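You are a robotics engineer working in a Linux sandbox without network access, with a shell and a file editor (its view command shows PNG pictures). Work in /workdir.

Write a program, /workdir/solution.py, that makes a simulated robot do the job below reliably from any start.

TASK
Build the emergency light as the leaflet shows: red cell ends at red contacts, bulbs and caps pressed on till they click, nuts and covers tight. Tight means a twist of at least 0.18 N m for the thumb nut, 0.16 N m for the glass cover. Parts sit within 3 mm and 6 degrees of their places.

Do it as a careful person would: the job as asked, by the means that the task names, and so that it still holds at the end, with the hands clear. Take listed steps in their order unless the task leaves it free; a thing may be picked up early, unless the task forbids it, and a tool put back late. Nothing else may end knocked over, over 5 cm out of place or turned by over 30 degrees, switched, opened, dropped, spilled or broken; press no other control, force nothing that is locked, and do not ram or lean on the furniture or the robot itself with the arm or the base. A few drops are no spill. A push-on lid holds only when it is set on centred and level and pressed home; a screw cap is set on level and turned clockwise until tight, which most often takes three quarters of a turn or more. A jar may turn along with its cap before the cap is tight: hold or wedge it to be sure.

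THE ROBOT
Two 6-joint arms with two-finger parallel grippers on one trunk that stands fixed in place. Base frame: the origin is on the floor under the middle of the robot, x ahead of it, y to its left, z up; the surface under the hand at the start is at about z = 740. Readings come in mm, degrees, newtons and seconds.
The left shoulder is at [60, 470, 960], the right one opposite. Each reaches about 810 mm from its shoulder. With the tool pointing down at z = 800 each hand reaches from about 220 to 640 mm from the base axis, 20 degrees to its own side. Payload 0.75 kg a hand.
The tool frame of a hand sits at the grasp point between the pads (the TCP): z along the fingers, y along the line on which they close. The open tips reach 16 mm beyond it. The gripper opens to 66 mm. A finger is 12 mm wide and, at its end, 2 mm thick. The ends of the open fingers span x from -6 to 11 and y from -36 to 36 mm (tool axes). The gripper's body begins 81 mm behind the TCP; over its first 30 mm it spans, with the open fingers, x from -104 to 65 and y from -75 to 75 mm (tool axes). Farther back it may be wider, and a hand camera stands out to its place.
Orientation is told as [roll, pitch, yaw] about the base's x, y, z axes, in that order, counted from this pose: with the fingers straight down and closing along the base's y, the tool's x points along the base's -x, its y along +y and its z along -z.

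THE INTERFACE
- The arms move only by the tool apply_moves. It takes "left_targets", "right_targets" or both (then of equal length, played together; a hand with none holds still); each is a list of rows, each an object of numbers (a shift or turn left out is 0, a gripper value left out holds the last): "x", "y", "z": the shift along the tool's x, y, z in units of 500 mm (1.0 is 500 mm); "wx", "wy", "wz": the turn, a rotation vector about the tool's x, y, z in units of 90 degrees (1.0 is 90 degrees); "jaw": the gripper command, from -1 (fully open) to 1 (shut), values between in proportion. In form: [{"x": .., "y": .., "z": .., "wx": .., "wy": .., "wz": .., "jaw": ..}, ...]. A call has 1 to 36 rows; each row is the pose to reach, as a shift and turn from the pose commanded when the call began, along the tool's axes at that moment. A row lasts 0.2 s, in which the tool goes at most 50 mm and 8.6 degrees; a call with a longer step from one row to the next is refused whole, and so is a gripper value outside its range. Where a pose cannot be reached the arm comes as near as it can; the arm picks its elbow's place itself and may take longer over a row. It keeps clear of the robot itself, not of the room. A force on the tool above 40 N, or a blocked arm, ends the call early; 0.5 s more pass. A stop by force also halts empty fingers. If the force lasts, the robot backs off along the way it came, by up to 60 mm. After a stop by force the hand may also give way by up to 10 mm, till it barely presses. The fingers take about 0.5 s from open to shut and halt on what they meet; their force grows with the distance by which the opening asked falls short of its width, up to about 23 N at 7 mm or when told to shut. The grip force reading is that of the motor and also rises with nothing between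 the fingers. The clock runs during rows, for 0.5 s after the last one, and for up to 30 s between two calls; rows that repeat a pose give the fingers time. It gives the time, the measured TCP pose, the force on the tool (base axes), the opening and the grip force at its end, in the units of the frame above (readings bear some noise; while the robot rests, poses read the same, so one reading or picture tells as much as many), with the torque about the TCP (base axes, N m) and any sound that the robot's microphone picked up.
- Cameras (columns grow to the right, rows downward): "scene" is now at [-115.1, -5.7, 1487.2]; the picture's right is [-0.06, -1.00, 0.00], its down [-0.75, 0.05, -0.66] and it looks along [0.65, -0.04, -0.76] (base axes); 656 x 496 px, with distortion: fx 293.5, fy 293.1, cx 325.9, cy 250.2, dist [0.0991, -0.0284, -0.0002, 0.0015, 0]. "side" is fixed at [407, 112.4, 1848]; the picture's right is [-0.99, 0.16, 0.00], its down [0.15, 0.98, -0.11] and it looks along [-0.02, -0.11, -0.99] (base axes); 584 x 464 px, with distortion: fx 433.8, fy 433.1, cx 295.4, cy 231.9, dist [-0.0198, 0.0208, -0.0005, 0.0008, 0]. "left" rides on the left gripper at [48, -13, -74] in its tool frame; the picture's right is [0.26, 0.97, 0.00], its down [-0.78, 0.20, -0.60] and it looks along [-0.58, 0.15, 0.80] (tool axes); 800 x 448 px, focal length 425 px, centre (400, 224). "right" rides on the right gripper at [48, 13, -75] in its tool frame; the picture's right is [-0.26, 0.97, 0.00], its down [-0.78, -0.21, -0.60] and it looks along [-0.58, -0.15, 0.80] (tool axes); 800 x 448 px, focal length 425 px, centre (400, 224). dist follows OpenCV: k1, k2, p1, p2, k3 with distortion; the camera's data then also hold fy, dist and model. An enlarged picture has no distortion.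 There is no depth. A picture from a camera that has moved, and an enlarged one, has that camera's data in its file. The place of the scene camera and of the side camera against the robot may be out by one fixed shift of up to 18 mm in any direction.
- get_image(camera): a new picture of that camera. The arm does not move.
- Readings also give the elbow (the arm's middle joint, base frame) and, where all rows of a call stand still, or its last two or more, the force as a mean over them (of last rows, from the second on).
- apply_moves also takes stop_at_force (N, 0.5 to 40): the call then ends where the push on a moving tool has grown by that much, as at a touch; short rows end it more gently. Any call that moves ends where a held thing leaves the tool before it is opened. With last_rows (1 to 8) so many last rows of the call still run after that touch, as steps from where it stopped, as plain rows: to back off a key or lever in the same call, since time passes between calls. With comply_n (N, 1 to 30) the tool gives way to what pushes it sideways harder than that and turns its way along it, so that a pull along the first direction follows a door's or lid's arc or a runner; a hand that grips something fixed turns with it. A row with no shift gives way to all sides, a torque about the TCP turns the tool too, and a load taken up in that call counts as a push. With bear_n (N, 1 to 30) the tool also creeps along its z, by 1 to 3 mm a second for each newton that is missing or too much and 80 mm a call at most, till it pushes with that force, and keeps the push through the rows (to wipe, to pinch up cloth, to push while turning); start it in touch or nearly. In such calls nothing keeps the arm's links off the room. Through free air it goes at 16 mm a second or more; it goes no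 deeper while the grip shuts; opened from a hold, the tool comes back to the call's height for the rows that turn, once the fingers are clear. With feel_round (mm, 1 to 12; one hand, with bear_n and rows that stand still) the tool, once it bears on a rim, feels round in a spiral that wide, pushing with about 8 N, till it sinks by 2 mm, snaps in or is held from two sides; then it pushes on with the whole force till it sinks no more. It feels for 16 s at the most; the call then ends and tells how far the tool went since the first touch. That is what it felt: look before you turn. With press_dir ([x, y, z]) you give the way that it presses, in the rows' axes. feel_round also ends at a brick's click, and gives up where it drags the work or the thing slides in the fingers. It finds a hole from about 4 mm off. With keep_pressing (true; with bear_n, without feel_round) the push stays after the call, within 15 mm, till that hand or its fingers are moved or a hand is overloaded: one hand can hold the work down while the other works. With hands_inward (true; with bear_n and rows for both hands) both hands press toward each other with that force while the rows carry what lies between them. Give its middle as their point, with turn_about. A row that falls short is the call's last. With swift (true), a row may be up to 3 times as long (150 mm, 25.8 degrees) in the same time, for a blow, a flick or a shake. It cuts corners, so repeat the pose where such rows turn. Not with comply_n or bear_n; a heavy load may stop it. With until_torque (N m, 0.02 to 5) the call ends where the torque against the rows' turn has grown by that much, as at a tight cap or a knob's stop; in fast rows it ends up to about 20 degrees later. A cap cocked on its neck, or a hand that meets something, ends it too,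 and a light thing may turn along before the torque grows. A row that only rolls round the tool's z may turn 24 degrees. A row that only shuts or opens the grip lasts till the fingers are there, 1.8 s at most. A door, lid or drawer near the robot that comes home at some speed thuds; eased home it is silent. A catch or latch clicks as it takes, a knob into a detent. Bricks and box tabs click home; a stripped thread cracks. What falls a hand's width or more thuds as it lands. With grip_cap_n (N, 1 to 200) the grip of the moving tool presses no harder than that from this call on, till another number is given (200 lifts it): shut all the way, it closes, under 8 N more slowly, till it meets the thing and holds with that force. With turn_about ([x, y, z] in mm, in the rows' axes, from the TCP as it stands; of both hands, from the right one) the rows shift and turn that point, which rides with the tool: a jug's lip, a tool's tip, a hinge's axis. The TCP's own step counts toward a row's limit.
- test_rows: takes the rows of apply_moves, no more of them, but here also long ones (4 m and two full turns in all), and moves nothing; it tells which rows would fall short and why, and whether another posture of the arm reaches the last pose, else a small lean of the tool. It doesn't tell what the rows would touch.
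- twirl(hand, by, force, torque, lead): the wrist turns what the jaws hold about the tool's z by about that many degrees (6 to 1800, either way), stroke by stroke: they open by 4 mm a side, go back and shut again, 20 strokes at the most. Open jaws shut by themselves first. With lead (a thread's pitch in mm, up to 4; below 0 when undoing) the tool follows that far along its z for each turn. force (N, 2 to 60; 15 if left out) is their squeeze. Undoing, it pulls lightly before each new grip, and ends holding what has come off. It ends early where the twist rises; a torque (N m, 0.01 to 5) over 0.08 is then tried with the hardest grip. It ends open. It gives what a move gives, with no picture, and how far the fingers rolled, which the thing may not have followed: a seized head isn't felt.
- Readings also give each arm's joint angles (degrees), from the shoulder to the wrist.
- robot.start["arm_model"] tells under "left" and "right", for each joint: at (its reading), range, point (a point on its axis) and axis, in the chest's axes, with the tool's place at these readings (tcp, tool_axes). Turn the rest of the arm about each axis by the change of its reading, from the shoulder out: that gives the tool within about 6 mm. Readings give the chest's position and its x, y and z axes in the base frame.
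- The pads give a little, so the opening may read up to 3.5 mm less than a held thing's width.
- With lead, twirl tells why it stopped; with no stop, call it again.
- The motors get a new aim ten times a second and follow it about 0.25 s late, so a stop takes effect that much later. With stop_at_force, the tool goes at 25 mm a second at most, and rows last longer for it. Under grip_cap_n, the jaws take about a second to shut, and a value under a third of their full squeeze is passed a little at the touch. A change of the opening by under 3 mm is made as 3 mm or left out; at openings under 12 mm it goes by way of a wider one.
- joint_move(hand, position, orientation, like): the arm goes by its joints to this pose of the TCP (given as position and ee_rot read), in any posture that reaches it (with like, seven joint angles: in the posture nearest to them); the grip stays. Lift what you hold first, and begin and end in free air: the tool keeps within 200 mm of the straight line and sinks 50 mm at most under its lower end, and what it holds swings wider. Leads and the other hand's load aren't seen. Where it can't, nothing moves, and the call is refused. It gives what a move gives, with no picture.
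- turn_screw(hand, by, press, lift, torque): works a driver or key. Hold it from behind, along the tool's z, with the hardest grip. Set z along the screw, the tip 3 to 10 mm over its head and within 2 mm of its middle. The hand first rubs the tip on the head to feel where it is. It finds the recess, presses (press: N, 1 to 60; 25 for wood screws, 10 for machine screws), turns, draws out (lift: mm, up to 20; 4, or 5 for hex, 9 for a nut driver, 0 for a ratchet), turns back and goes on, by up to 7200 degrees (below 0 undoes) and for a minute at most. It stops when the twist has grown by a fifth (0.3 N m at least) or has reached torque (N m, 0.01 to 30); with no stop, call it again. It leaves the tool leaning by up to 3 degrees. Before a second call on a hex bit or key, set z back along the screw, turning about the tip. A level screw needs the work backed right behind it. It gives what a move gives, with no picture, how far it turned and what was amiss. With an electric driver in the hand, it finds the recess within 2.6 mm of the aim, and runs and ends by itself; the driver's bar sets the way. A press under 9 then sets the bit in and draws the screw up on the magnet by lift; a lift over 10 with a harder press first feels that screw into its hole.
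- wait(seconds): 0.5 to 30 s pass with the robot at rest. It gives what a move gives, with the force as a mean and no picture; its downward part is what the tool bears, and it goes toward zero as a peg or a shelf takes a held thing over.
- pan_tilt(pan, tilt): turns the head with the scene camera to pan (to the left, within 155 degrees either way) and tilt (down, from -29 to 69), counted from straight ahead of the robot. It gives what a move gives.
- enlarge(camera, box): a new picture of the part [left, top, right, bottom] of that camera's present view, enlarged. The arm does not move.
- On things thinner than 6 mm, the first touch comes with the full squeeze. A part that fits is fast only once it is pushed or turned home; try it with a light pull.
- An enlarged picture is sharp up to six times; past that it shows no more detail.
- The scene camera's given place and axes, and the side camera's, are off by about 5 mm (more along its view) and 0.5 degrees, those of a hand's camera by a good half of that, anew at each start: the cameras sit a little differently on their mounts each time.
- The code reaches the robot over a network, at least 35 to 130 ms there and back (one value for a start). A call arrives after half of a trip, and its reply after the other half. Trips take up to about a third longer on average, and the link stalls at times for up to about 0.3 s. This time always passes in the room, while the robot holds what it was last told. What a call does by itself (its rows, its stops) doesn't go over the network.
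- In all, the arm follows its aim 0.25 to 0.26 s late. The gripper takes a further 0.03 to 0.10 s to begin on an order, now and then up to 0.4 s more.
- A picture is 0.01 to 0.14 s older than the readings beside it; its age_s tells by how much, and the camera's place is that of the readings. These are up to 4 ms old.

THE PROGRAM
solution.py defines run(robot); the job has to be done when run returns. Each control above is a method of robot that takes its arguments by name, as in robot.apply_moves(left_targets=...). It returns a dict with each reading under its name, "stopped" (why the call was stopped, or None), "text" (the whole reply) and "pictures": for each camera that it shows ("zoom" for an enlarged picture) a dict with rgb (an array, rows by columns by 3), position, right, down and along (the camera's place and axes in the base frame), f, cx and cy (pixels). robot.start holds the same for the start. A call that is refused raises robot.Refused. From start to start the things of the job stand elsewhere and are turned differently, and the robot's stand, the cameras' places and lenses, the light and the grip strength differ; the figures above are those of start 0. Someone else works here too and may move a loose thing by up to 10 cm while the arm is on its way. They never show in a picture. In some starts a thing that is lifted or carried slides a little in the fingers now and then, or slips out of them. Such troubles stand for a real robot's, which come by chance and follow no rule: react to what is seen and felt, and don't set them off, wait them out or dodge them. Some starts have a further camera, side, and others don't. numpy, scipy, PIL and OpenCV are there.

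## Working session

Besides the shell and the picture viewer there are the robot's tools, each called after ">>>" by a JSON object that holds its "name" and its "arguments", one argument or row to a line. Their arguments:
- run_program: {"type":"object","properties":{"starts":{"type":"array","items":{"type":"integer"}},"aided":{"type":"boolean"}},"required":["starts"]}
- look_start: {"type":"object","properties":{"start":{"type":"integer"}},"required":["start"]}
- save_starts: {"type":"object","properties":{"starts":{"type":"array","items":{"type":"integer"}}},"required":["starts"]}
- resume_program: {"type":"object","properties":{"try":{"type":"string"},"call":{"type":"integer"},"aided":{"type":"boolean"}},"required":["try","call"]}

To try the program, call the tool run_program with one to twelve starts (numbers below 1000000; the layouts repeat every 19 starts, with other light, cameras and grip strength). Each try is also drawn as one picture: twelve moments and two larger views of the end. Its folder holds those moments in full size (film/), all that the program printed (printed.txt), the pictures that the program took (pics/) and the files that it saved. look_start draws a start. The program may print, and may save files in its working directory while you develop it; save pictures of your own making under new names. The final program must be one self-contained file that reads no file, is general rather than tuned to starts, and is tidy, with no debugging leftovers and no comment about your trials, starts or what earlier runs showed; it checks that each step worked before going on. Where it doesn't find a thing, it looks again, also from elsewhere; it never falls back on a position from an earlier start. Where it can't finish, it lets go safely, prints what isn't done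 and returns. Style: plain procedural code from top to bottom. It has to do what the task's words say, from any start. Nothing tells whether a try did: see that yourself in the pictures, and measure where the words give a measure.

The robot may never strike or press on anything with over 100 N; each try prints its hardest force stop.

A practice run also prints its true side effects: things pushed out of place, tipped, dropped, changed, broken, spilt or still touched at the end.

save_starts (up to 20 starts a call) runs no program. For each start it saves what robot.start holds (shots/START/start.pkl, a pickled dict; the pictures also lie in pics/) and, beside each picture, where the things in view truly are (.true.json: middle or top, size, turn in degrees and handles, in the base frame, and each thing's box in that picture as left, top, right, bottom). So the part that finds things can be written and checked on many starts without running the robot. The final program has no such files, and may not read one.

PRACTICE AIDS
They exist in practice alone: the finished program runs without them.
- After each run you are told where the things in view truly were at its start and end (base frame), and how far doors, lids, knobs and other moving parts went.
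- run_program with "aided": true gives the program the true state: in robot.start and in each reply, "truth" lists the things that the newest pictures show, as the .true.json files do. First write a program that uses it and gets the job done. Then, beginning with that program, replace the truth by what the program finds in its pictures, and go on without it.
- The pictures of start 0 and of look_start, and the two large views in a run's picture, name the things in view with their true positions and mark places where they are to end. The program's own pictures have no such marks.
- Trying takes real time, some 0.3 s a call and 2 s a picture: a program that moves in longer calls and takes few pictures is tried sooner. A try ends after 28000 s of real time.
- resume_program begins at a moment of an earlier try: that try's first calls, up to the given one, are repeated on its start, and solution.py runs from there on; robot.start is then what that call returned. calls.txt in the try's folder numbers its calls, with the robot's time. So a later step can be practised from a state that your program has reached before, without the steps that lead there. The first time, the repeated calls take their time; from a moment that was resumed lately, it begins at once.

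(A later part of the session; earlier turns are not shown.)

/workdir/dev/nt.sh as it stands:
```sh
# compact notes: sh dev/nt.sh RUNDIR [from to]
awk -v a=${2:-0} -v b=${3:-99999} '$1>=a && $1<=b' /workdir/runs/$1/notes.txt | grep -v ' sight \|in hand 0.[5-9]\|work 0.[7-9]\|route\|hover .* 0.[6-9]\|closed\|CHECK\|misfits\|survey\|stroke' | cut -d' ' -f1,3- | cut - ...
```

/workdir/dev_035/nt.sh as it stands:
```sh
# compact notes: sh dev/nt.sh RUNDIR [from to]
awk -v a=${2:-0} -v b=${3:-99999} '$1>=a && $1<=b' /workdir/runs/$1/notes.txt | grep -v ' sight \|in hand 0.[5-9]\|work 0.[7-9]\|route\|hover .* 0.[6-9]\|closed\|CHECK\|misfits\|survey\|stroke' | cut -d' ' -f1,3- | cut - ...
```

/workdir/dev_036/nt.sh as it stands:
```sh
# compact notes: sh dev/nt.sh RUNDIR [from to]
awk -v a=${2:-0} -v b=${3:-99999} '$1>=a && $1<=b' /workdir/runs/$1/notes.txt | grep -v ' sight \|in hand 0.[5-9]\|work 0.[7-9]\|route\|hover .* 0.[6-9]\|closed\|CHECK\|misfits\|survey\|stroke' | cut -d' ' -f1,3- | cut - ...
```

```bash
cd /workdir; export OMP_NUM_THREADS=1; cat > dev/t56.py <<'E'
import re,glob,json,sys,numpy as np
from scipy.spatial.transform import Rotation as Rot
vec=lambda s:[np.array(x.split(),float) for x in re.findall(r'\[([^\]]*)\]',s)]
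kindw=sys.argv[1]
for run in sorted(sum((glob.glob(f'/workdir/runs/{r}_start*') for r in sys.argv[2:]),[])):
    log={d['n']:d for d in map(json.loads,open(run+'/log.jsonl')) if 'r' in d}
    kind=None
    for l in open(run+'/notes.txt'):
        if ' ===== ' in l:
            kind=l.split('===== ')[1].split(' left')[0].split(' right')[0]; hand='left' if ' left' in l else 'right'; q=vec(l)[-1]
        m=re.match(r'(\d+) t\d+ in (\d+) ',l)
        if m and kindw in kind:
            r=log[int(m[1])]['r']; R=Rot.from_euler('xyz',r[hand+'_ee_rot'],degrees=True).as_matrix()@np.diag([-1.,1,-1])
            b,a,F=vec(l); x=R[:2,0]/np.linalg.norm(R[:2,0]); y=R[:2,1]/np.linalg.norm(R[:2,1]); rad=np.array(r[hand+'_position'][:2])-(60,470 if hand=='left' else -470); rad/=np.linalg.norm(rad)
            print(run[-11:],hand[0],m[2],'elbow %3.0f'%q[2],'before xy %5.1f %5.1f'%(b[:2]@x,b[:2]@y),' after %5.1f %5.1f'%(a[:2]@x,a[:2]@y),'z %5.1f'%a[2],'x.rad %4.1f'%(x@rad),'tilt',a[3:5],F)
E
python dev/t56.py thumb 035 036 037 038
```

```text
035_start21 l 0 elbow 100 before xy  -0.5  -0.7  after   0.2  -0.5 z   5.9 x.rad -1.0 tilt [ 0.2 -0. ] [ 1.1 -0.6 10.7]
035_start21 r 0 elbow  64 before xy  -0.3   0.5  after  -0.4  -0.3 z   6.6 x.rad -1.0 tilt [0.1 0.1] [ 4.1  4.4 11.6]
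035_start23 l 0 elbow  89 before xy   0.3  -0.3  after   1.1  -0.1 z   6.2 x.rad -1.0 tilt [-0.1 -0.2] [-0.8  2.  12.8]
035_start23 r 0 elbow  43 before xy   0.6  -0.7  after   0.1   1.0 z   5.3 x.rad -1.0 tilt [-0.1  0.1] [-14.2 -15.    7.4]
035_start26 l 0 elbow 111 before xy   0.4   0.3  after  -0.9  -0.4 z   6.0 x.rad -1.0 tilt [-0.1 -0. ] [ 0.7 -0.6 12.2]
035_start26 l 0 elbow  50 before xy  -0.4   0.6  after  -0.4  -0.1 z   7.0 x.rad -1.0 tilt [-0.  -0.1] [-2.8  4.   8.8]
035_start29 l 0 elbow 113 before xy   0.9  -0.1  after   0.2  -1.3 z   6.5 x.rad -1.0 tilt [-0.1 -0.2] [-4.5  2.8 13.7]
035_start29 l 0 elbow  61 before xy   0.5  -0.0  after  -0.4  -0.6 z   6.3 x.rad -1.0 tilt [-0.3 -0. ] [ 4.5 -5.2  9.4]
035_start31 l 0 elbow  97 before xy   0.0  -1.3  after  -0.5  -0.9 z   6.4 x.rad -1.0 tilt [-0.2 -0.3] [0.3 0.  8. ]
035_start31 l 0 elbow  53 before xy  -0.0  -0.8  after   1.1  -1.9 z   6.2 x.rad -1.0 tilt [0.1 0.3] [-9.9 11.5  7. ]
035_start32 l 0 elbow  93 before xy   0.5   0.3  after  -0.1  -0.4 z   5.7 x.rad -1.0 tilt [-0.1  0.1] [-0.8  0.7  9.8]
035_start32 r 0 elbow  66 before xy  -1.2   1.1  after   0.6   0.7 z   5.8 x.rad -1.0 tilt [ 0.1 -0.2] [ 6.   7.3 12.1]
035_start33 l 0 elbow  97 before xy   1.2   0.0  after  -0.4  -0.2 z   5.9 x.rad -1.0 tilt [-0.1 -0.3] [-0.2  0.   8.7]
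035_start33 l 0 elbow  50 before xy   0.8  -0.4  after   0.3  -1.2 z   7.8 x.rad -1.0 tilt [-0.2 -0.2] [ 2.9 -4.1 11.8]
036_start34 l 0 elbow  77 before xy   0.2   0.4  after   0.6  -0.9 z   5.2 x.rad -1.0 tilt [-0.  0.] [ 3.1 -0.9 11.8]
036_start34 l 0 elbow  59 before xy   0.1   0.1  after  -0.6  -0.3 z   6.3 x.rad -1.0 tilt [-0.1 -0. ] [-2.   2.3  8.8]
036_start35 l 0 elbow 102 before xy   0.4  -0.3  after   0.1  -0.6 z   6.1 x.rad -1.0 tilt [0.2 0.1] [-0.7  0.  12.5]
036_start35 l 0 elbow  47 before xy   0.2  -0.5  after   0.3  -0.9 z   6.5 x.rad -1.0 tilt [ 0.1 -0. ] [ 7.2 -8.3 10.8]
036_start36 l 0 elbow  92 before xy   0.3  -0.1  after   0.5  -0.1 z   5.7 x.rad -1.0 tilt [0.1 0. ] [ 1.   0.2 11.3]
036_start36 r 0 elbow  52 before xy  -0.1   1.1  after  -0.3   0.8 z   5.5 x.rad -1.0 tilt [-0.1  0.2] [ 0.3 -1.1  8.9]
036_start37 l 0 elbow 100 before xy  -0.2   0.0  after  -0.0  -1.0 z   6.0 x.rad -1.0 tilt [0.3 0. ] [ 0.6 -0.4  9.8]
036_start37 r 0 elbow  68 before xy  -0.3   1.5  after   1.7  -0.2 z   6.1 x.rad -1.0 tilt [-0.3  0.2] [-4.6 -6.   8.4]
036_start41 l 0 elbow  88 before xy   0.6  -0.5  after  -0.0  -0.6 z   7.1 x.rad -1.0 tilt [-0.2 -0.1] [-6.3  6.   8.6]
036_start41 r 0 elbow  82 before xy   0.3   0.0  after  -1.1   0.6 z  10.1 x.rad -1.0 tilt [0.2 0.1] [-2.  -2.6 12.3]
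036_start41 r 1 elbow  82 before xy   0.5  -1.2  after  -2.9  -1.6 z  10.8 x.rad -1.0 tilt [ 0.4 -0.6] [-0.7 -2.8 12.6]
036_start41 r 2 elbow  82 before xy  -0.4   0.3  after  -2.0  -1.8 z  11.1 x.rad -1.0 tilt [ 0.3 -0.7] [-0.1 -1.1 13.4]
036_start41 r 3 elbow  82 before xy  -0.0   0.1  after  -1.4   0.2 z   5.0 x.rad -1.0 tilt [0.1 0. ] [1.4 1.2 5.6]
036_start42 l 0 elbow  89 before xy   0.5   0.5  after  -2.3   0.5 z  10.9 x.rad -1.0 tilt [-0.4 -0.6] [-0.1  1.  12.4]
036_start42 l 1 elbow  89 before xy   0.4  -0.2  after  -0.5  -0.3 z   6.6 x.rad -1.0 tilt [ 0.1 -0.1] [ 3.6 -2.  11.4]
036_start42 r 0 elbow  46 before xy  -0.5  -0.3  after   0.5  -0.0 z   6.4 x.rad -1.0 tilt [0.1 0.1] [1.5 1.7 9.7]
036_start44 l 0 elbow  88 before xy   0.1   0.3  after   0.6  -1.0 z   6.3 x.rad -1.0 tilt [0. 0.] [0.2 0.1 6.9]
036_start44 l 0 elbow  52 before xy  -1.0  -1.3  after  -3.9  -0.5 z   7.6 x.rad -1.0 tilt [-0.8 -0.6] [ 2.7 -4.   7.5]
036_start45 l 0 elbow 112 before xy   0.3   0.5  after   1.2  -0.0 z   5.8 x.rad -1.0 tilt [0.  0.2] [-2.4  1.1 13.1]
036_start45 l 0 elbow  51 before xy   0.9   0.1  after   0.1  -1.5 z   6.4 x.rad -1.0 tilt [-0.2 -0.1] [ 2.9 -3.3  7.6]
036_start46 l 0 elbow  75 before xy   0.3   0.5  after  -0.6   0.4 z   6.8 x.rad -1.0 tilt [0.  0.1] [-6.2  5.6  7. ]
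036_start46 r 0 elbow  74 before xy   0.5   0.4  after   0.3   1.2 z   6.0 x.rad -1.0 tilt [-0.2  0.1] [1.8 2.4 9.5]
036_start47 l 0 elbow  57 before xy   0.8   0.5  after  -0.1  -1.8 z   5.5 x.rad -1.0 tilt [-0.1 -0. ] [-5.9  5.6  7.4]
036_start47 r 0 elbow  59 before xy  -0.4   0.0  after  -0.4  -1.0 z   6.6 x.rad -1.0 tilt [-0.1 -0.2] [-2.5 -3.1  7.6]
036_start48 l 0 elbow  99 before xy   0.0  -0.4  after   0.7   0.2 z   7.0 x.rad -1.0 tilt [-0.1  0. ] [ 3.7 -1.9 10.6]
036_start48 r 0 elbow  43 before xy  -0.3   0.8  after  -0.7   0.1 z   7.0 x.rad -1.0 tilt [ 0.1 -0. ] [ 4.6  6.6 13.1]
037_start38 l 0 elbow  84 before xy  -0.4  -1.3  after   0.4  -1.3 z   5.7 x.rad -1.0 tilt [0.  0.2] [-6.1  3.5  8.9]
037_start38 r 0 elbow  62 before xy  -1.0   0.4  after  -4.3   0.9 z  11.6 x.rad -1.0 tilt [ 0.6 -0.4] [1.  0.9 8.1]
037_start38 r 0 elbow  62 before xy  -0.5   0.4  after   1.0   0.4 z   5.9 x.rad -0.9 tilt [-0.1  0.4] [-2.5 -2.6 10.1]
037_start41 l 0 elbow  88 before xy  -1.1  -0.1  after  -2.3   0.0 z  10.2 x.rad -1.0 tilt [-0.5 -0.4] [-3.2  3.3 13. ]
037_start41 l 0 elbow  88 before xy  -0.1   0.3  after  -3.9   0.3 z   9.6 x.rad -0.9 tilt [-0.6 -0.7] [ 1.7 -1.3 11.2]
037_start41 l 0 elbow  88 before xy   1.5  -0.2  after  -2.1   1.3 z  11.4 x.rad -0.8 tilt [-0.5 -0.6] [ 0.  -1.5 14.3]
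037_start41 l 0 elbow  88 before xy  -0.2  -0.2  after   0.1   0.7 z   6.4 x.rad -0.6 tilt [-0.   0.1] [-0.8  2.3 12.1]
037_start41 r 0 elbow  84 before xy  -0.3   0.6  after  -0.2   1.4 z   5.4 x.rad -1.0 tilt [ 0.1 -0.1] [-1.1  0.2 11.2]
037_start45 l 0 elbow 112 before xy  -0.4   0.1  after   0.2  -0.2 z   6.3 x.rad -1.0 tilt [ 0.1 -0. ] [-1.6  1.2 13.8]
037_start49 l 0 elbow  76 before xy  -0.6  -1.2  after   1.1   0.1 z   6.1 x.rad -1.0 tilt [0.1 0.2] [-8.5  7.8  7.8]
037_start49 r 0 elbow  79 before xy  -0.2  -0.5  after  -0.3   1.1 z   6.0 x.rad -1.0 tilt [ 0.2 -0.4] [ 2.6  3.4 10.4]
037_start50 l 0 elbow  96 before xy   0.5  -0.2  after  -0.5   0.7 z   6.4 x.rad -1.0 tilt [0.2 0.1] [-1.9  0.3 12.8]
037_start50 l 0 elbow  45 before xy  -1.0   0.4  after  -2.6  -0.2 z  11.2 x.rad -1.0 tilt [-0.6 -0.5] [ 3.2 -3.9 12. ]
037_start50 l 0 elbow  63 before xy  -0.9   0.4  after  -2.7   0.4 z  12.1 x.rad -1.0 tilt [-0.6 -0.6] [-0.2 -1.5 12.1]
037_start50 l 0 elbow  63 before xy   0.2   0.9  after  -1.3   0.3 z  10.0 x.rad -0.9 tilt [-0.4 -0.4] [ 1.3  0.8 10.9]
037_start50 l 0 elbow  63 before xy  -0.0   0.2  after   1.5   0.4 z   6.9 x.rad -0.8 tilt [ 0.2 -0.1] [ 2.2 -1.4 10.2]
037_start51 l 0 elbow  92 before xy  -1.0  -0.0  after  -4.5  -1.2 z   9.8 x.rad -1.0 tilt [-0.7 -0.6] [-1.4  1.1 10.6]
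037_start51 l 0 elbow  92 before xy  -0.8  -0.1  after  -2.8   0.5 z   9.8 x.rad -0.9 tilt [-0.5 -0.4] [ 0.1 -1.  12.7]
037_start51 l 0 elbow  92 before xy  -0.7   0.2  after  -2.0  -0.3 z   8.7 x.rad -0.9 tilt [-0.  -0.3] [-0.2 -0.8 12. ]
037_start51 l 0 elbow  92 before xy  -0.3  -0.3  after   1.2  -0.9 z   5.6 x.rad -0.5 tilt [0.1 0.4] [-1.7  1.7 10.7]
037_start51 r 0 elbow  67 before xy   0.2   0.3  after  -0.1   1.0 z   5.9 x.rad -1.0 tilt [0.  0.1] [0.7 1.3 7.6]
037_start52 l 0 elbow  89 before xy   0.4  -0.3  after  -0.5   1.1 z   5.3 x.rad -1.0 tilt [-0.1 -0.3] [-2.9  1.2  5.5]
037_start52 l 0 elbow  49 before xy   0.6  -0.1  after   0.1   0.8 z   5.8 x.rad -1.0 tilt [ 0.1 -0.3] [ 5.5 -3.9  8.6]
037_start53 l 0 elbow  80 before xy  -1.2  -1.1  after  -0.2   0.7 z   4.8 x.rad -1.0 tilt [-0.1  0. ] [ 2.3 -0.2  5. ]
037_start53 l 0 elbow  61 before xy  -0.6   1.2  after  -3.7   0.3 z  11.7 x.rad -1.0 tilt [-0.4 -0.6] [ 2.  -1.  11.5]
037_start53 l 0 elbow  59 before xy   0.7   0.3  after   0.5   0.7 z   6.8 x.rad -0.9 tilt [-0.  -0.1] [-14.9  13.6   5. ]
037_start54 l 0 elbow 102 before xy   0.5   0.6  after  -0.9  -0.0 z   6.1 x.rad -1.0 tilt [-0.1 -0.1] [ 0.8 -0.2 12.4]
037_start54 l 0 elbow  47 before xy   0.4  -0.7  after   0.1  -0.6 z   6.0 x.rad -1.0 tilt [-0.1 -0.1] [-0.3 -0.7  8.5]
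037_start55 l 0 elbow  91 before xy   1.4   0.0  after  -0.4   0.2 z   5.9 x.rad -1.0 tilt [0.1 0. ] [-1.4  0.6 14. ]
037_start55 r 0 elbow  52 before xy   0.4  -0.1  after   0.6  -1.0 z   6.5 x.rad -1.0 tilt [-0.2  0.1] [-6.1 -6.6  8.9]
037_start56 l 0 elbow 101 before xy  -0.2  -1.1  after  -0.3   1.1 z   5.0 x.rad -1.0 tilt [ 0.1 -0.2] [ 0.6  0.3 10. ]
037_start56 r 0 elbow  68 before xy   0.2   1.5  after  -0.2   0.6 z   6.6 x.rad -1.0 tilt [ 0.2 -0.1] [ -8.6 -11.3   6.7]
037_start57 l 0 elbow  81 before xy  -0.0  -0.6  after   0.7   0.5 z   5.9 x.rad -1.0 tilt [0.1 0.3] [-1.6  0.6 11.7]
037_start57 r 0 elbow  60 before xy  -0.6  -0.2  after  -0.9   0.3 z  10.6 x.rad -1.0 tilt [ 0.3 -0.1] [ 0.6  1.6 11.7]
037_start57 r 0 elbow  60 before xy  -0.8  -0.4  after  -2.2   0.2 z  12.2 x.rad -0.9 tilt [ 0.5 -0.4] [-0.8 -1.  11.4]
037_start57 r 1 elbow  60 before xy  -0.2  -0.1  after   0.2   0.8 z   6.5 x.rad -0.9 tilt [ 0.  -0.2] [-1.4 -1.6  7.8]
038_start34 l 0 elbow  78 before xy   0.1  -0.7  after  -1.4  -0.6 z   6.0 x.rad -1.0 tilt [-0.1 -0.1] [ 1.9 -1.4  7. ]
038_start34 l 0 elbow  60 before xy  -0.1  -0.6  after   1.6  -0.4 z   6.3 x.rad -1.0 tilt [-0.2 -0.2] [ 9.4 -8.4  7.9]
038_start38 l 0 elbow  62 before xy  -0.3   0.5  after   0.2  -0.3 z   5.8 x.rad -1.0 tilt [-0.  0.] [-0.5  0.7  9. ]
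038_start38 l 0 elbow  87 before xy   0.9  -0.9  after   0.4   0.7 z   6.5 x.rad -1.0 tilt [0.2 0.1] [-3.3  2.2 10. ]
038_start50 l 0 elbow  95 before xy   0.5   0.9  after  -0.0  -0.1 z   6.1 x.rad -1.0 tilt [-0.1 -0. ] [-2.6  2.2 11.7]
038_start50 l 0 elbow  47 before xy   0.7  -0.1  after   1.1  -0.9 z   6.8 x.rad -1.0 tilt [0.2 0.3] [-12.1  12.9   7.5]
038_start51 l 0 elbow  90 before xy  -0.2  -0.4  after   0.1  -0.6 z   5.5 x.rad -1.0 tilt [-0.1  0. ] [ 0.2 -0.9  9. ]
038_start51 r 0 elbow  67 before xy  -0.3   0.4  after   0.2   1.3 z   5.2 x.rad -1.0 tilt [0.1 0.2] [2.5 1.4 8.9]
038_start55 l 0 elbow  90 before xy  -0.1   0.5  after   0.6  -0.7 z   6.7 x.rad -1.0 tilt [-0.   0.1] [ 1.   0.1 10.6]
038_start55 r 0 elbow  53 before xy  -0.3  -0.0  after   0.1   1.1 z   5.7 x.rad -1.0 tilt [-0.1  0.2] [0.7 1.1 8.9]
```

```bash
cd /workdir; export OMP_NUM_THREADS=1; for k in cell surge mains charger front thumb green red bulb refl glass; do python dev/t56.py $k 036 037 038 | awk -v k=$k '{for(i=1;i<=NF;i++){if($i=="xy"){bx=$(i+1);by=$(i+2)} if($i=="after"){ax=$(i+1);ay=$(i+2)} if($i=="z")z=$(i+1)}; lim=(k=="thumb")?8.2:(k=="glass")?7.2:(k=="green"||k=="red")?3.2:(k=="bulb")?3.7:2.2; if(z<lim){n++;sx+=ax;sy+=ay;sb+=bx;sz+=z;zz+=z*z}else{m++;fx+=ax;fb+=bx; zs=zs" "z}} END{printf "%s ok %d before x %.2f after %.2f %.2f z %.1f+-%.1f | fail %d before %.2f after %.2f :%s\n",k,n,sb/n,sx/n,sy/n,sz/n,sqrt(zz/n-sz*sz/n/n),m,m?fb/m:0,m?fx/m:0,zs}'; done | cut -c1-400
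```

```text
cell ok 119 before x -0.01 after -0.34 0.02 z -0.2+-0.5 | fail 5 before -1.58 after -1.70 : 11.8 5.7 3.3 2.8 5.9
surge ok 29 before x 0.17 after -0.07 -0.03 z 0.4+-0.8 | fail 48 before 0.08 after -0.70 : 5.9 7.3 7.3 5.8 6.2 3.4 4.6 6.0 4.0 5.8 4.3 5.8 5.8 5.5 4.5 4.0 6.2 5.2 6.6 4.7 5.9 6.2 6.0 4.4 4.8 4.5 2.7 5.1 4.7 4.6 5.0 4.4 4.8 2.8 4.4 4.7 4.7 4.2 4.2 4.6 4.1 2.5 5.1 4.5 4.6 2.2 2.4 4.9
mains ok 28 before x 0.06 after -0.10 -0.33 z 1.2+-0.4 | fail 9 before -0.72 after -1.64 : 5.9 5.9 5.7 6.7 5.6 5.3 4.6 5.8 4.8
charger ok 29 before x 0.26 after -0.14 -0.24 z 0.1+-0.5 | fail 16 before -0.59 after -2.02 : 9.7 9.7 4.8 4.0 4.0 5.5 5.3 5.3 5.0 5.2 5.6 5.1 7.3 6.3 5.6 5.0
front ok 28 before x 0.30 after -0.59 -0.19 z 0.4+-0.4 | fail 2 before -1.40 after -2.75 : 15.5 15.9
thumb ok 55 before x 0.07 after 0.09 0.00 z 6.1+-0.6 | fail 17 before -0.35 after -2.56 : 10.1 10.8 11.1 10.9 11.6 10.2 9.6 11.4 11.2 12.1 10.0 9.8 9.8 8.7 11.7 10.6 12.2
green ok 29 before x 0.02 after -0.67 0.09 z 0.5+-0.8 | fail 0 before 0.00 after 0.00 :
red ok 44 before x 0.08 after -0.35 0.05 z 1.6+-0.6 | fail 23 before -0.36 after -1.86 : 4.0 6.2 3.8 3.9 4.0 4.1 4.1 5.0 4.1 4.3 4.1 4.1 5.5 4.1 4.8 4.0 5.8 5.6 5.3 4.5 4.1 4.8 4.1
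bulb ok 50 before x 0.13 after -0.36 0.09 z 0.7+-0.8 | fail 16 before -0.04 after -2.40 : 6.4 6.1 5.5 7.8 6.3 6.5 8.6 5.7 5.5 9.0 6.4 6.5 6.1 5.5 6.4 6.1
refl ok 50 before x -0.01 after -0.45 0.04 z -0.1+-1.3 | fail 0 before 0.00 after 0.00 :
glass ok 49 before x 0.14 after 0.33 0.08 z 5.4+-0.5 | fail 6 before 0.28 after -2.00 : 8.2 8.0 7.6 7.3 7.6 7.5
```

```bash
cd /workdir; export OMP_NUM_THREADS=1; sh dev/nt.sh 038_start41 | awk '/===== surge/{p=1} /===== mains/{p=0} p' | cut -c1-140 | head -70
```

```text
150 ===== surge module left  9.42 32.00 [533.4 221.5] [422.6 -64.0] [64.1 64.1 44.2 -30.9 56.9 -108.4]
169 in 0 [0.2 -1.3 6.3 -0.0 0.0 -0.3] [1.3 -1.4 5.8 -0.4 -0.7 -0.3] [3.6 -11.3 12.1]
175 in 1 [0.8 1.2 6.8 0.4 0.1 0.1] [2.0 -0.6 5.5 -0.2 -0.8 -0.1] [1.3 -8.0 12.8]
181 in 2 [0.1 0.3 4.3 0.2 -0.2 -0.3] [1.0 0.4 4.5 0.3 -0.2 -0.3] [-16.8 31.9 11.8]
182 felt [-0.2 0.6 2.6 -2.4 -1.1 1.0]
188 in 3 [0.8 3.2 4.4 -0.0 -0.1 0.8] [1.6 3.0 4.0 0.0 -0.3 0.7] [-10.6 9.5 11.8]
194 in 4 [2.8 -1.1 6.6 -0.3 0.1 0.3] [4.2 -1.2 6.2 -0.4 -0.8 0.1] [3.8 -11.9 12.2]
200 in 5 [1.4 0.4 9.4 -0.2 -0.2 0.2] [1.5 -0.4 5.2 -0.3 -0.5 0.1] [-12.6 24.7 12.7]
201 felt [0.5 0.6 2.6 0.2 1.0 -0.4]
207 in 6 [-1.2 -0.3 6.9 0.1 -0.3 0.1] [-0.2 -1.0 6.6 0.7 -0.0 -0.6] [-3.3 1.7 13.3]
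213 in 7 [0.4 -0.2 4.9 0.2 0.2 -0.3] [0.9 -0.0 4.7 0.6 0.1 -0.1] [-8.7 12.2 12.6]
219 in 8 [0.7 2.6 8.8 -0.1 -0.3 0.3] [1.6 -0.9 5.9 -0.6 -0.6 -0.1] [-2.5 2.3 9.8]
220 felt [0.9 0.6 2.7 -2.7 -1.7 -1.5]
226 in 9 [0.7 -1.5 6.2 -0.0 -0.1 0.1] [1.8 -2.1 6.2 -0.1 -0.7 -0.4] [1.7 -8.1 14.6]
232 in 10 [2.9 0.1 8.3 -0.2 -0.4 -0.0] [3.7 -0.6 6.0 -0.0 -0.4 -0.3] [-13.7 26.9 12.6]
237 in 11 [-1.6 0.7 7.6 0.1 0.0 -0.2] [0.3 0.4 4.4 -0.1 -0.3 0.0] [-13.5 29.0 13.0]
238 felt [0.2 0.0 4.9 0.8 -0.3 1.8]
240 TROUBLE the surge module does not go into its place
248 down [2.1 -0.9 5.5 -0.5 -0.1 0.3]
255 ===== surge module left relay 7.97 0.00 [535.7 218.9] [270.0 140.0] [56.6 29.0 111.0 1.9 37.6 54.6]
269 down [-0.3 1.4 1.6 0.2 0.4 0.2]
272 ===== surge module right  4.61 24.00 [269.7 141.4] [423.7 -61.9] [54.5 43.7 82.0 -25.9 41.9 77.1]
290 in 0 [-0.3 -0.7 9.5 -0.1 -0.2 -0.0] [3.9 0.8 4.8 0.1 -0.7 0.3] [-8.6 -9.5 14.2]
295 in 1 [-0.7 0.4 7.3 0.4 -0.0 -0.2] [1.3 0.9 4.5 -0.3 -0.5 0.4] [-11.2 -14.5 13.7]
301 in 2 [-1.4 -0.3 6.8 0.1 0.1 0.1] [-1.9 0.8 2.7 -0.3 -0.2 0.1] [-11.9 -12.2 15.4]
302 felt [-2.1 0.2 2.6 1.0 -1.4 2.1]
308 in 3 [1.2 0.4 6.7 0.2 -0.1 -0.0] [2.4 0.9 5.1 0.4 -0.4 0.2] [-5.5 -6.0 12.7]
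313 in 4 [-1.0 1.4 7.8 0.2 0.2 0.1] [1.8 1.0 4.7 -0.2 -0.3 0.3] [-13.6 -17.9 14.8]
319 in 5 [-0.4 -1.0 7.7 0.1 -0.2 0.1] [0.8 1.0 4.6 0.1 -0.7 0.3] [-11.0 -13.5 15.1]
320 felt [-2.8 -0.1 3.1 2.1 -1.6 1.2]
326 in 6 [-0.5 0.8 5.4 -0.4 0.1 0.4] [4.0 1.1 5.0 0.2 -0.5 0.0] [-8.8 -10.4 14.6]
332 in 7 [-1.1 0.3 6.1 0.1 0.2 -0.4] [1.0 0.9 4.4 -0.1 -0.7 0.2] [-6.6 -7.4 13.1]
337 in 8 [1.0 -1.6 8.0 0.2 -0.0 0.2] [2.7 1.2 4.8 0.7 -0.4 0.0] [-11.9 -13.3 14.6]
338 felt [-2.8 -0.2 3.0 2.4 -1.7 0.2]
344 in 9 [-1.9 0.5 4.0 -0.6 0.3 0.1] [-1.1 0.6 2.8 -0.5 -0.0 -0.1] [-15.4 -17.8 18.1]
350 in 10 [-0.4 -2.3 7.7 -0.1 -0.1 -0.0] [0.7 0.6 4.4 0.3 -0.9 0.2] [-7.5 -10.4 11.2]
356 in 11 [3.0 -1.6 7.3 -0.2 0.1 -0.3] [3.8 0.9 4.7 0.1 -0.6 0.1] [-6.6 -7.1 15.5]
357 felt [-2.2 0.0 3.0 2.6 -2.0 2.3]
359 TROUBLE the surge module does not go into its place
366 down [2.1 1.4 2.0 0.6 -0.2 -0.1]
373 ===== surge module right  6.93 24.00 [272.6 145.3] [423.2 -64.3] [54.2 43.0 83.1 -25.7 40.9 75.2]
392 in 0 [0.8 -0.4 7.2 -0.4 -0.2 -0.2] [2.1 1.0 4.7 0.1 -0.8 0.3] [-3.3 -1.4 15.4]
398 in 1 [-0.2 -0.3 6.0 -0.1 0.0 0.1] [1.5 0.7 4.2 -0.1 -0.5 0.3] [-8.8 -9.6 12.1]
404 in 2 [-1.1 -0.6 6.4 -0.3 0.2 -0.2] [1.1 0.9 4.2 -0.2 -0.7 0.3] [-2.5 -0.2 14.2]
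405 felt [-2.3 -0.1 2.6 0.5 -0.6 2.3]
410 in 3 [1.2 -0.5 7.0 -0.1 0.0 -0.3] [2.3 1.0 4.6 0.2 -0.6 0.4] [-1.5 0.4 13.4]
416 in 4 [0.7 0.1 6.6 -0.3 0.1 -0.1] [2.1 0.5 4.1 -0.2 -0.3 0.3] [-4.1 -3.7 13.8]
421 in 5 [-1.0 -1.7 8.0 0.1 0.2 -0.2] [-1.6 0.8 2.5 0.1 -0.1 0.0] [-9.3 -8.7 14.7]
422 felt [-2.0 0.2 2.7 1.3 -1.5 1.9]
428 in 6 [3.9 0.1 6.8 0.1 0.1 -0.3] [5.6 0.9 5.1 0.2 -0.9 -0.3] [-1.0 -0.2 11.7]
433 in 7 [-1.6 0.3 6.7 0.3 0.1 -0.4] [0.1 1.2 4.5 0.0 -0.5 0.1] [-9.6 -13.9 12.1]
438 in 8 [0.6 -2.2 7.4 0.2 0.0 0.1] [3.3 0.8 4.6 0.3 -0.6 0.2] [-9.8 -12.7 11.0]
439 felt [-2.3 -0.0 2.6 1.7 -1.9 -0.6]
445 in 9 [-1.8 0.9 3.2 -0.4 0.5 0.1] [-0.8 1.3 2.2 -0.2 0.2 -0.2] [-11.2 -10.1 15.0]
451 in 10 [-1.2 -1.2 7.8 -0.1 -0.4 0.1] [-2.0 1.2 2.4 0.4 -0.5 0.1] [-5.5 -6.1 10.5]
456 in 11 [1.7 -1.2 8.1 0.1 0.0 0.0] [4.5 1.0 4.9 0.2 -0.6 0.3] [-10.6 -13.0 14.8]
457 felt [-1.2 0.9 2.0 0.9 -0.8 0.6]
465 touch right 0.36 [-0.1 -0.3 -0.3 -0.1 -0.1 0.1] [-1.6 -1.2 7.9]
```

```bash
cd /workdir; export OMP_NUM_THREADS=1; cat dev/t55.py; python dev/t55.py | cut -c1-200; grep -h "TROUBLE" runs/03[5-8]_*/notes.txt | cut -d' ' -f4- | sort | uniq -c | sort -rn
```

```text
import re,glob,numpy as np,sys,json
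for run in sorted(sum((glob.glob(f'/workdir/runs/{r}_start*') for r in sys.argv[1:]),[])):
    kind=None; tc=0
    try: L=open(run+'/notes.txt').readlines()
    except: continue
    log=None
    for l in L:
        if ' ===== ' in l: kind=l.split('===== ')[1].split('[')[0]
        if ' closed ' in l: tc=int(l.split()[1][1:]); cl=l.split(' closed ')[1].strip(); nc=int(l.split()[0])
        if 'TROUBLE' in l and ('slipped' in l or 'proper hold' in l):
            n=int(l.split()[0]); log=log or {d['n']:d for d in map(json.loads,open(run+'/log.jsonl'))}
            r=log[n]['r']; h='left' if 'left' in l else 'right'
            print(run[-11:],n,kind,'+%d calls %ds'%(n-nc,int(l.split()[1][1:])-tc),cl.split('[')[0],cl.split(']')[1],'|',l.split('TROUBLE')[1][:22].strip(),r.get(h+'_position'),r.get(h+'_finger_gap'),r.get('heard'))
     12 the thumb nut has turned in the fingers
     10 something has slipped out of the left hand
      8 the right hand has no proper hold of the thumb nut
      8 the left hand has no proper hold of the cell
      8 the hands find no way to bring a charger module to its place
      7 no thumb nut is in sight
      6 the hands find no way to bring a cell to its place
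      6 no green cap is in sight
      5 no glass cover is in sight
      5 no cell is in sight
      4 the surge module is not where it was
      3 the thumb nut is not where it was
      3 the red cap does not go into its place
      3 something has slipped out of the right hand
      2 the surge module does not go into its place
      2 the reflector is not where it was
      2 the glass cover is not where it was
      2 the charger module is not where it was
      2 the cell is not where it was
      1 the surge module does not stand in its pocket
      1 the mains terminal is not where it was
      1 the left hand has no proper hold of the thumb nut
      1 the green cap is not where it was
      1 the green cap has not clicked
      1 the fingers do not get round the reflector
      1 the fingers do not get round the glass cover
      1 the charger module does not stand in its pocket
      1 the bulb is not where it was
```

```bash
cd /workdir; cat dev/all1.py; cat dev/dv.py | head -60; cat dev/sh.py; cat dev/t47.py; cat dev/pv.py
```

```text
import pickle,glob,json,os,time,sys
for _f in sorted(glob.glob('/workdir/dev/p[0-9]_*.py')): exec(compile(open(_f).read(),_f,'exec'))
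exec(open("/workdir/dev/dv.py").read())
def note(*a): print(*a)
np.set_printoptions(precision=2,suppress=True,linewidth=200)
TR5={'left':np.r_[-0.22,0.07,-0.45,0.64,-0.25,-2.78,-3,-.2,-1.6,-2.4,1.9,1.2,0,0,0],'right':np.r_[0.67,0.27,0.14,-2.48,1.98,2.51,7.2,2.6,-1.8,-4.9,-1.6,-2.0,0,0,0]}
def truths(s):
    th={}
    for f in glob.glob(f'/workdir/shots/{s%19}/pics/*.true.json'):
        for t in json.load(open(f))['things']: th[(t['name'],)+tuple(t['centre'])]=t
    return list(th.values())
def oldview(p,trim):
    h=p['cam']; world['reading']=p['r']; arms[h].update(trim=trim[h],mount=inverse(read_pose(h))@camera_pose(p))
    return make_view(p['rgb'],tool(h)@camera_mount(h),p['f'],(p['cx']-.5,p['cy']-.5))
_ov=oldview
def oldview(p,trim):
    v=_ov(p,trim); v['blind']=finger_outlines(v,tool(p['cam']),opening(p['cam'])); return v
def sceneviews(P): return [make_view(p['rgb'],camera_pose(p),p['f'],(p['cx']-.5,p['cy']-.5)) for p in P if p['cam']=='scene']
def handview(p):
    h=p['cam']; arms[h].update(p['arms'][h]); world.setdefault('clicks',0); take_reading(p['r'])
    v=make_view(p['rgb'],tool(h)@camera_mount(h),p['f'],(p['cx']-.5,p['cy']-.5)); v['blind']=finger_outlines(v,tool(h),opening(h)); return v
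import pickle,glob,cv2,numpy as np,os
from PIL import Image
def load(f):
    p=pickle.load(open(f,'rb')); p['rgb']=cv2.imdecode(p['rgb'],1); p['file']=f; return p
def loadrun(d): return [load(f) for f in sorted(glob.glob(d+'/p*.pkl'))]
def sheet(ims,out,cols=3,scale=1.,labels=None):
    ims=[cv2.resize(np.ascontiguousarray(i),None,fx=scale,fy=scale,interpolation=cv2.INTER_AREA if scale<=1 else cv2.INTER_CUBIC) for i in ims]
    w=max(i.shape[1] for i in ims);h=max(i.shape[0] for i in ims); rows=-(-len(ims)//cols)
    M=np.zeros((h*rows,w*cols,3),np.uint8)
    for k,i in enumerate(ims):
        y,x=k//cols*h,k%cols*w; M[y:y+i.shape[0],x:x+i.shape[1]]=i
        cv2.putText(M,str(labels[k] if labels else k),(x+3,y+14),0,.5,(255,255,0),1,cv2.LINE_AA)
    Image.fromarray(M).save(out)
def mkview(p):
    T=frame(np.c_[p['right'],p['down'],p['along']],p['position'])
    T[:3,:3]=Rot.from_matrix(T[:3,:3]).as_matrix()
    return dict(T=T,f=p['f'],c=np.array([p['cx'],p['cy']])-.5,tint=features(p['rgb']),rgb=p['rgb'],blind=[],margin=4)
def overlay(v,things,others=(),s=1,im=None):
    if im is None: im=cv2.resize(v['rgb'],None,fx=s,fy=s,interpolation=cv2.INTER_CUBIC)
    for k,(solids,T) in enumerate(things):
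        pts,n,a,b,*_=visible_edges(v,solids,T,list(others)+things[:k]+things[k+1:],4.0)
        if not len(pts): continue
        u=project(v,carry(T,pts)); o,st=find_edges(v,u,n,a,b,3)
        for q,oo,ss in zip(u,o,st):
            cv2.circle(im,tuple(int(x) for x in ((q+.5)*s-.5)*16),14,(0,255,0) if abs(oo)<1.5 and ss>.15 else (255,0,255),-1,cv2.LINE_AA,4)
    for h in v['blind']: cv2.polylines(im,[(h*s).astype(np.int32)],True,(255,255,0))
    return im
def bundle(views,poses,groups,fn,P,free,reaches,prior=None,spread=(30,30,30,10,10,10)):
    """views[i] uses poses[groups[i]]"""
    P=dict(P); poses=dict(poses); P0=dict(P); keys=sorted(set(groups)); n=len(free); poses0=dict(poses)
    for reach in reaches:
        m=fn(P); data=[]
        for v,g in zip(views,groups):
            T=poses[g]; pts,nr,a,b,rc=visible_edges(v,m,T,v.get('others',[]))
            if len(pts)<5: continue
            u=project(v,carry(T,pts)); o,st=find_edges(v,u,nr,a,b,reach)
            s=m[rc]; d=pts[:,:2]-s[:,1:3]; r=np.linalg.norm(d,axis=1); inner=(s[:,0]==1)&(abs(r-s[:,6])<abs(r-s[:,5]))
            uv=np.where(s[:,:1]==1,d/r[:,None],d/np.maximum(s[:,5:7],1e-6)); w=(pts[:,2]-s[:,3])/(s[:,4]-s[:,3])
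            data.append((v,g,rc,uv,w,inner,nr,(u*nr).sum(1)+o,st))
        def res(d,m,T):
            v,g,rc,uv,w,inner,nr,at,st=d; s=m[rc]
            rad=np.where(s[:,:1]==1,np.where(inner,s[:,6],s[:,5])[:,None],s[:,5:7])
            pts=np.c_[s[:,1:3]+uv*rad,s[:,3]+w*(s[:,4]-s[:,3])]
            return (project(v,carry(T,pts))*nr).sum(1)-at
        for sc in np.geomspace(reach*.7,max(.6,reach*.2),3):
            m=fn(P); ms=[fn(dict(P,**{k:P[k]+.01})) for k in free]
            N=n+6*len(keys); H=np.diag(np.r_[np.full(n,.05),np.tile(np.array(spread,float)**-2,len(keys))]); gr=np.zeros(N); allr=[]
            for d in data:
                T=poses[d[1]]; r=res(d,m,T); allr.append(r[d[8]>.15])
                J=np.stack([res(d,mm,T) for mm in ms]+[res(d,m,nudged(T,.01*e)) for e in np.eye(6)],1); J=(J-r[:,None])/.01
                w=d[8]/(1+(r/sc)**2)**2/sc**2; ix=np.r_[np.arange(n),n+6*keys.index(d[1])+np.arange(6)]
                H[np.ix_(ix,ix)]+=J.T*w@J; gr[ix]+=J.T*w@r
            x=-np.linalg.solve(H,gr)
            for k,dx in zip(free,x): P[k]+=dx
            for j,g in enumerate(keys): poses[g]=nudged(poses[g],x[n+6*j:n+6*j+6])
        print(reach,'mad %.3f'%np.median(abs(np.concatenate(allr))),end='; ')
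    sd=np.sqrt(np.diag(np.linalg.inv(H)))
    print('\n'+', '.join(f'{k}={P[k]:.2f}'+('?' if s>.15 else '') for k,s in zip(free,sd)))
    return P,poses
import sys; sys.path.insert(0,'/workdir/dev')
from dv import *
run=sys.argv[1]; ns=[int(a) for a in sys.argv[2:] if a.isdigit()]
fs=sorted(glob.glob(f'/workdir/runs/{run}/p*.pkl')); ps=[load(f) for f in fs if (int(f[-8:-4]) in ns if len(ns)!=2 else ns[0]<=int(f[-8:-4])<=ns[1])]
sheet([p['rgb'] for p in ps],'/workdir/v.png',2 if len(ps)<=6 else 3,1. if len(ps)<=4 else .8 if len(ps)<=6 else .6,[p['file'][-8:-4]+p['cam'] for p in ps])
exec(open('/workdir/dev/t30.py').read().split("if __name__")[0])
ims=[];lab=[]
for a in sys.argv[1:]:
    run,n=a.split(':'); p=load(f'/workdir/runs/{run}/p{int(n):04d}.pkl'); state(run,p); v=handview(p); h=p['cam']; th=arms[h]['held']
    world['things']=p['things']
    if th: th['pose']=held_pose(h)
    c=tool(h)[:3,3]; im=overlay(dict(v,plain=.6),[body(o) for o in world['things'] if np.linalg.norm(o['pose'][:2,3]-c[:2])<reach_of(o)+60],s=1); ims.append(im); lab.append(a[-8:])
sheet(ims,'/workdir/v.png',2,1. if len(ims)<=4 else .9,lab)
exec(open('/workdir/dev/all1.py').read())
run,a,b=sys.argv[1],int(sys.argv[2]),int(sys.argv[3])
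ps=[load(f) for f in sorted(glob.glob(f'/workdir/runs/{run}/p*.pkl')) if a<=int(f[-8:-4])<=b]; ps=[p for p in ps if p['cam']=='scene']
n,w,A=pickle.load(open(f"/workdir/runs/{run}/state_cell.pkl",'rb')); world.update(w)
pl=table_plan([make_view(p['rgb'],shifted(camera_pose(p),world['scene_shift']),p['f'],(p['cx']-.5,p['cy']-.5)) for p in ps])
def up(im): return np.ascontiguousarray(np.rot90(im))
if __name__=='__main__': Image.fromarray(up(pl['rgb'])).save('/workdir/v.png')
```

```bash
cd /workdir; export OMP_NUM_THREADS=1; python dev/t55.py 027 029 034 035 036 037 038 | grep -v "proper\|hand has" | cut -c1-200; for r in 037_start55 037_start45; do ls runs/$r | grep -v "^p0" | tr '\n' ' '; done; cat runs/037_start55/printed.txt
```

```text
/029_start0 423 thumb nut left  1.03 0.00  +96 calls 171s 24.70 25.60   23.10 | something has slipped [447.9, 178.6, 813.8] 0.0 None
034_start22 322 thumb nut left  1.09 0.00  +43 calls 102s 25.20 25.60   26.10 | something has slipped [425.1, 148.7, 810.8] 0.0 None
034_start27 257 front plate left  1.99 8.00  +1 calls 2s 23.80 24   29.10 | something has slipped [267.4, -1.0, 819.3] 0.0 None
035_start33 686 glass cover right relay 4.17 16.00  +3 calls 4s 56.00 57.00   29.80 | something has slipped [510.3, -98.8, 849.7] 0.0 None
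035_start43 86 cell left  2.50 0.00  +1 calls 2s 16.60 18   31.80 | something has slipped [543.6, 229.1, 800.1] 0.0 None
036_start34 736 glass cover right relay 3.21 0.00  +3 calls 4s 55.20 57.00   32.80 | something has slipped [310.5, 31.4, 808.2] 0.0 None
036_start38 139 cell left  14.53 16.00  +3 calls 4s 32.40 18   23.80 | something has slipped [493.0, 255.7, 792.9] 25.4 None
036_start42 755 glass cover left  0.67 0.00  +1 calls 3s 55.40 57.00   33.20 | something has slipped [241.5, -23.7, 818.0] 0.0 None
037_start38 111 cell left  1.87 0.00  +3 calls 4s 16.80 18   24.70 | something has slipped [480.8, 196.4, 844.5] 0.0 None
037_start38 862 glass cover left  0.19 0.00  +1 calls 2s 55.20 57.00   25.00 | something has slipped [285.6, 125.7, 816.2] 0.0 None
037_start38 863 glass cover left  0.19 0.00  +2 calls 3s 55.20 57.00   25.00 | something has slipped [285.6, 126.2, 816.4] 0.0 None
037_start55 798 glass cover left  0.43 0.00  +3 calls 4s 55.80 57.00   32.20 | something has slipped [364.9, 17.9, 879.6] 0.0 None
037_start55 819 glass cover left  0.44 0.00  +1 calls 2s 55.80 57.00   32.00 | something has slipped [320.8, 10.5, 818.3] 0.0 None
037_start55 840 glass cover left  0.53 0.00  +4 calls 5s 56.20 57.00   31.70 | something has slipped [423.1, 35.5, 896.4] 0.0 None
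038_start34 115 cell left  2.87 8.00  +3 calls 3s 16.80 18   32.80 | something has slipped [625.7, 457.7, 842.8] 0.0 None
038_start34 752 glass cover right relay 3.21 0.00  +1 calls 2s 55.20 57.00   32.90 | something has slipped [453.7, -83.5, 808.6] 0.0 None
calls.txt film film.png log.jsonl notes.txt p1000.pkl p1003.pkl p1005.pkl p1007.pkl p1009.pkl p1011.pkl p1013.pkl p1015.pkl p1016.pkl p1017.pkl p1018.pkl p1019.pkl p1020.pkl p1022.pkl p1024.pkl p1026.pkl p1028.pkl p1030.pkl p1032.pkl p1034.pkl p1036.pkl p1038.pkl p1040.pkl p1043.pkl p1045.pkl p1047.pkl p1049.pkl p1052.pkl p1054.pkl p1056.pkl p1058.pkl p1060.pkl p1062.pkl p1065.pkl p1067.pkl p1069.pkl p1071.pkl p1074.pkl p1076.pkl p1079.pkl p1081.pkl p1083.pkl p1085.pkl p1088.pkl p1090.pkl p1092.pkl p1094.pkl p1096.pkl p1098.pkl p1100.pkl p1101.pkl p1102.pkl p1103.pkl p1104.pkl p1105.pkl p1107.pkl p1109.pkl p1111.pkl p1113.pkl p1115.pkl p1117.pkl p1119.pkl p1121.pkl p1123.pkl p1125.pkl p1128.pkl p1130.pkl p1132.pkl p1134.pkl p1137.pkl p1139.pkl p1141.pkl p1143.pkl p1145.pkl p1147.pkl p1150.pkl p1152.pkl p1154.pkl p1156.pkl p1159.pkl p1161.pkl p1164.pkl p1166.pkl p1168.pkl p1170.pkl p1173.pkl p1175.pkl p1177.pkl p1179.pkl p1181.pkl p1183.pkl p1185.pkl p1186.pkl p1187.pkl p1188.pkl p1189.pkl p1190.pkl p1192.pkl p1194.pkl p1196.pkl p1198.pkl p1200.pkl p1202.pkl p1204.pkl p1206.pkl p1208.pkl p1210.pkl p1213.pkl p1215.pkl p1217.pkl p1219.pkl p1222.pkl p1224.pkl p1226.pkl p1228.pkl p1230.pkl p1232.pkl p1235.pkl p1237.pkl p1239.pkl p1241.pkl p1244.pkl p1246.pkl p1249.pkl p1251.pkl p1253.pkl p1255.pkl p1258.pkl p1260.pkl p1262.pkl p1264.pkl p1266.pkl p1268.pkl pics printed.txt solution.py state_bulb.pkl state_cell.pkl state_charger.pkl state_front.pkl state_glass.pkl state_green.pkl state_mains.pkl state_red.pkl state_reflector.pkl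 state_surge.pkl state_thumb.pkl calls.txt film film.png log.jsonl notes.txt pics printed.txt solution.py state_cell.pkl state_charger.pkl state_front.pkl state_mains.pkl state_surge.pkl state_thumb.pkl Trying again: something has slipped out of the left hand.
Trying again: something has slipped out of the left hand.
Trying again: something has slipped out of the left hand.
Trying again: no glass cover is in sight.
Trying again: no glass cover is in sight.
Trying again: no glass cover is in sight.
Trying again: no glass cover is in sight.
Stopped: no glass cover is in sight. Not done: glass cover.
```

```bash
cd /workdir; export OMP_NUM_THREADS=1; python dev/sh.py 037_start45 262 272 345 365 377
```

```text
(no output)
```

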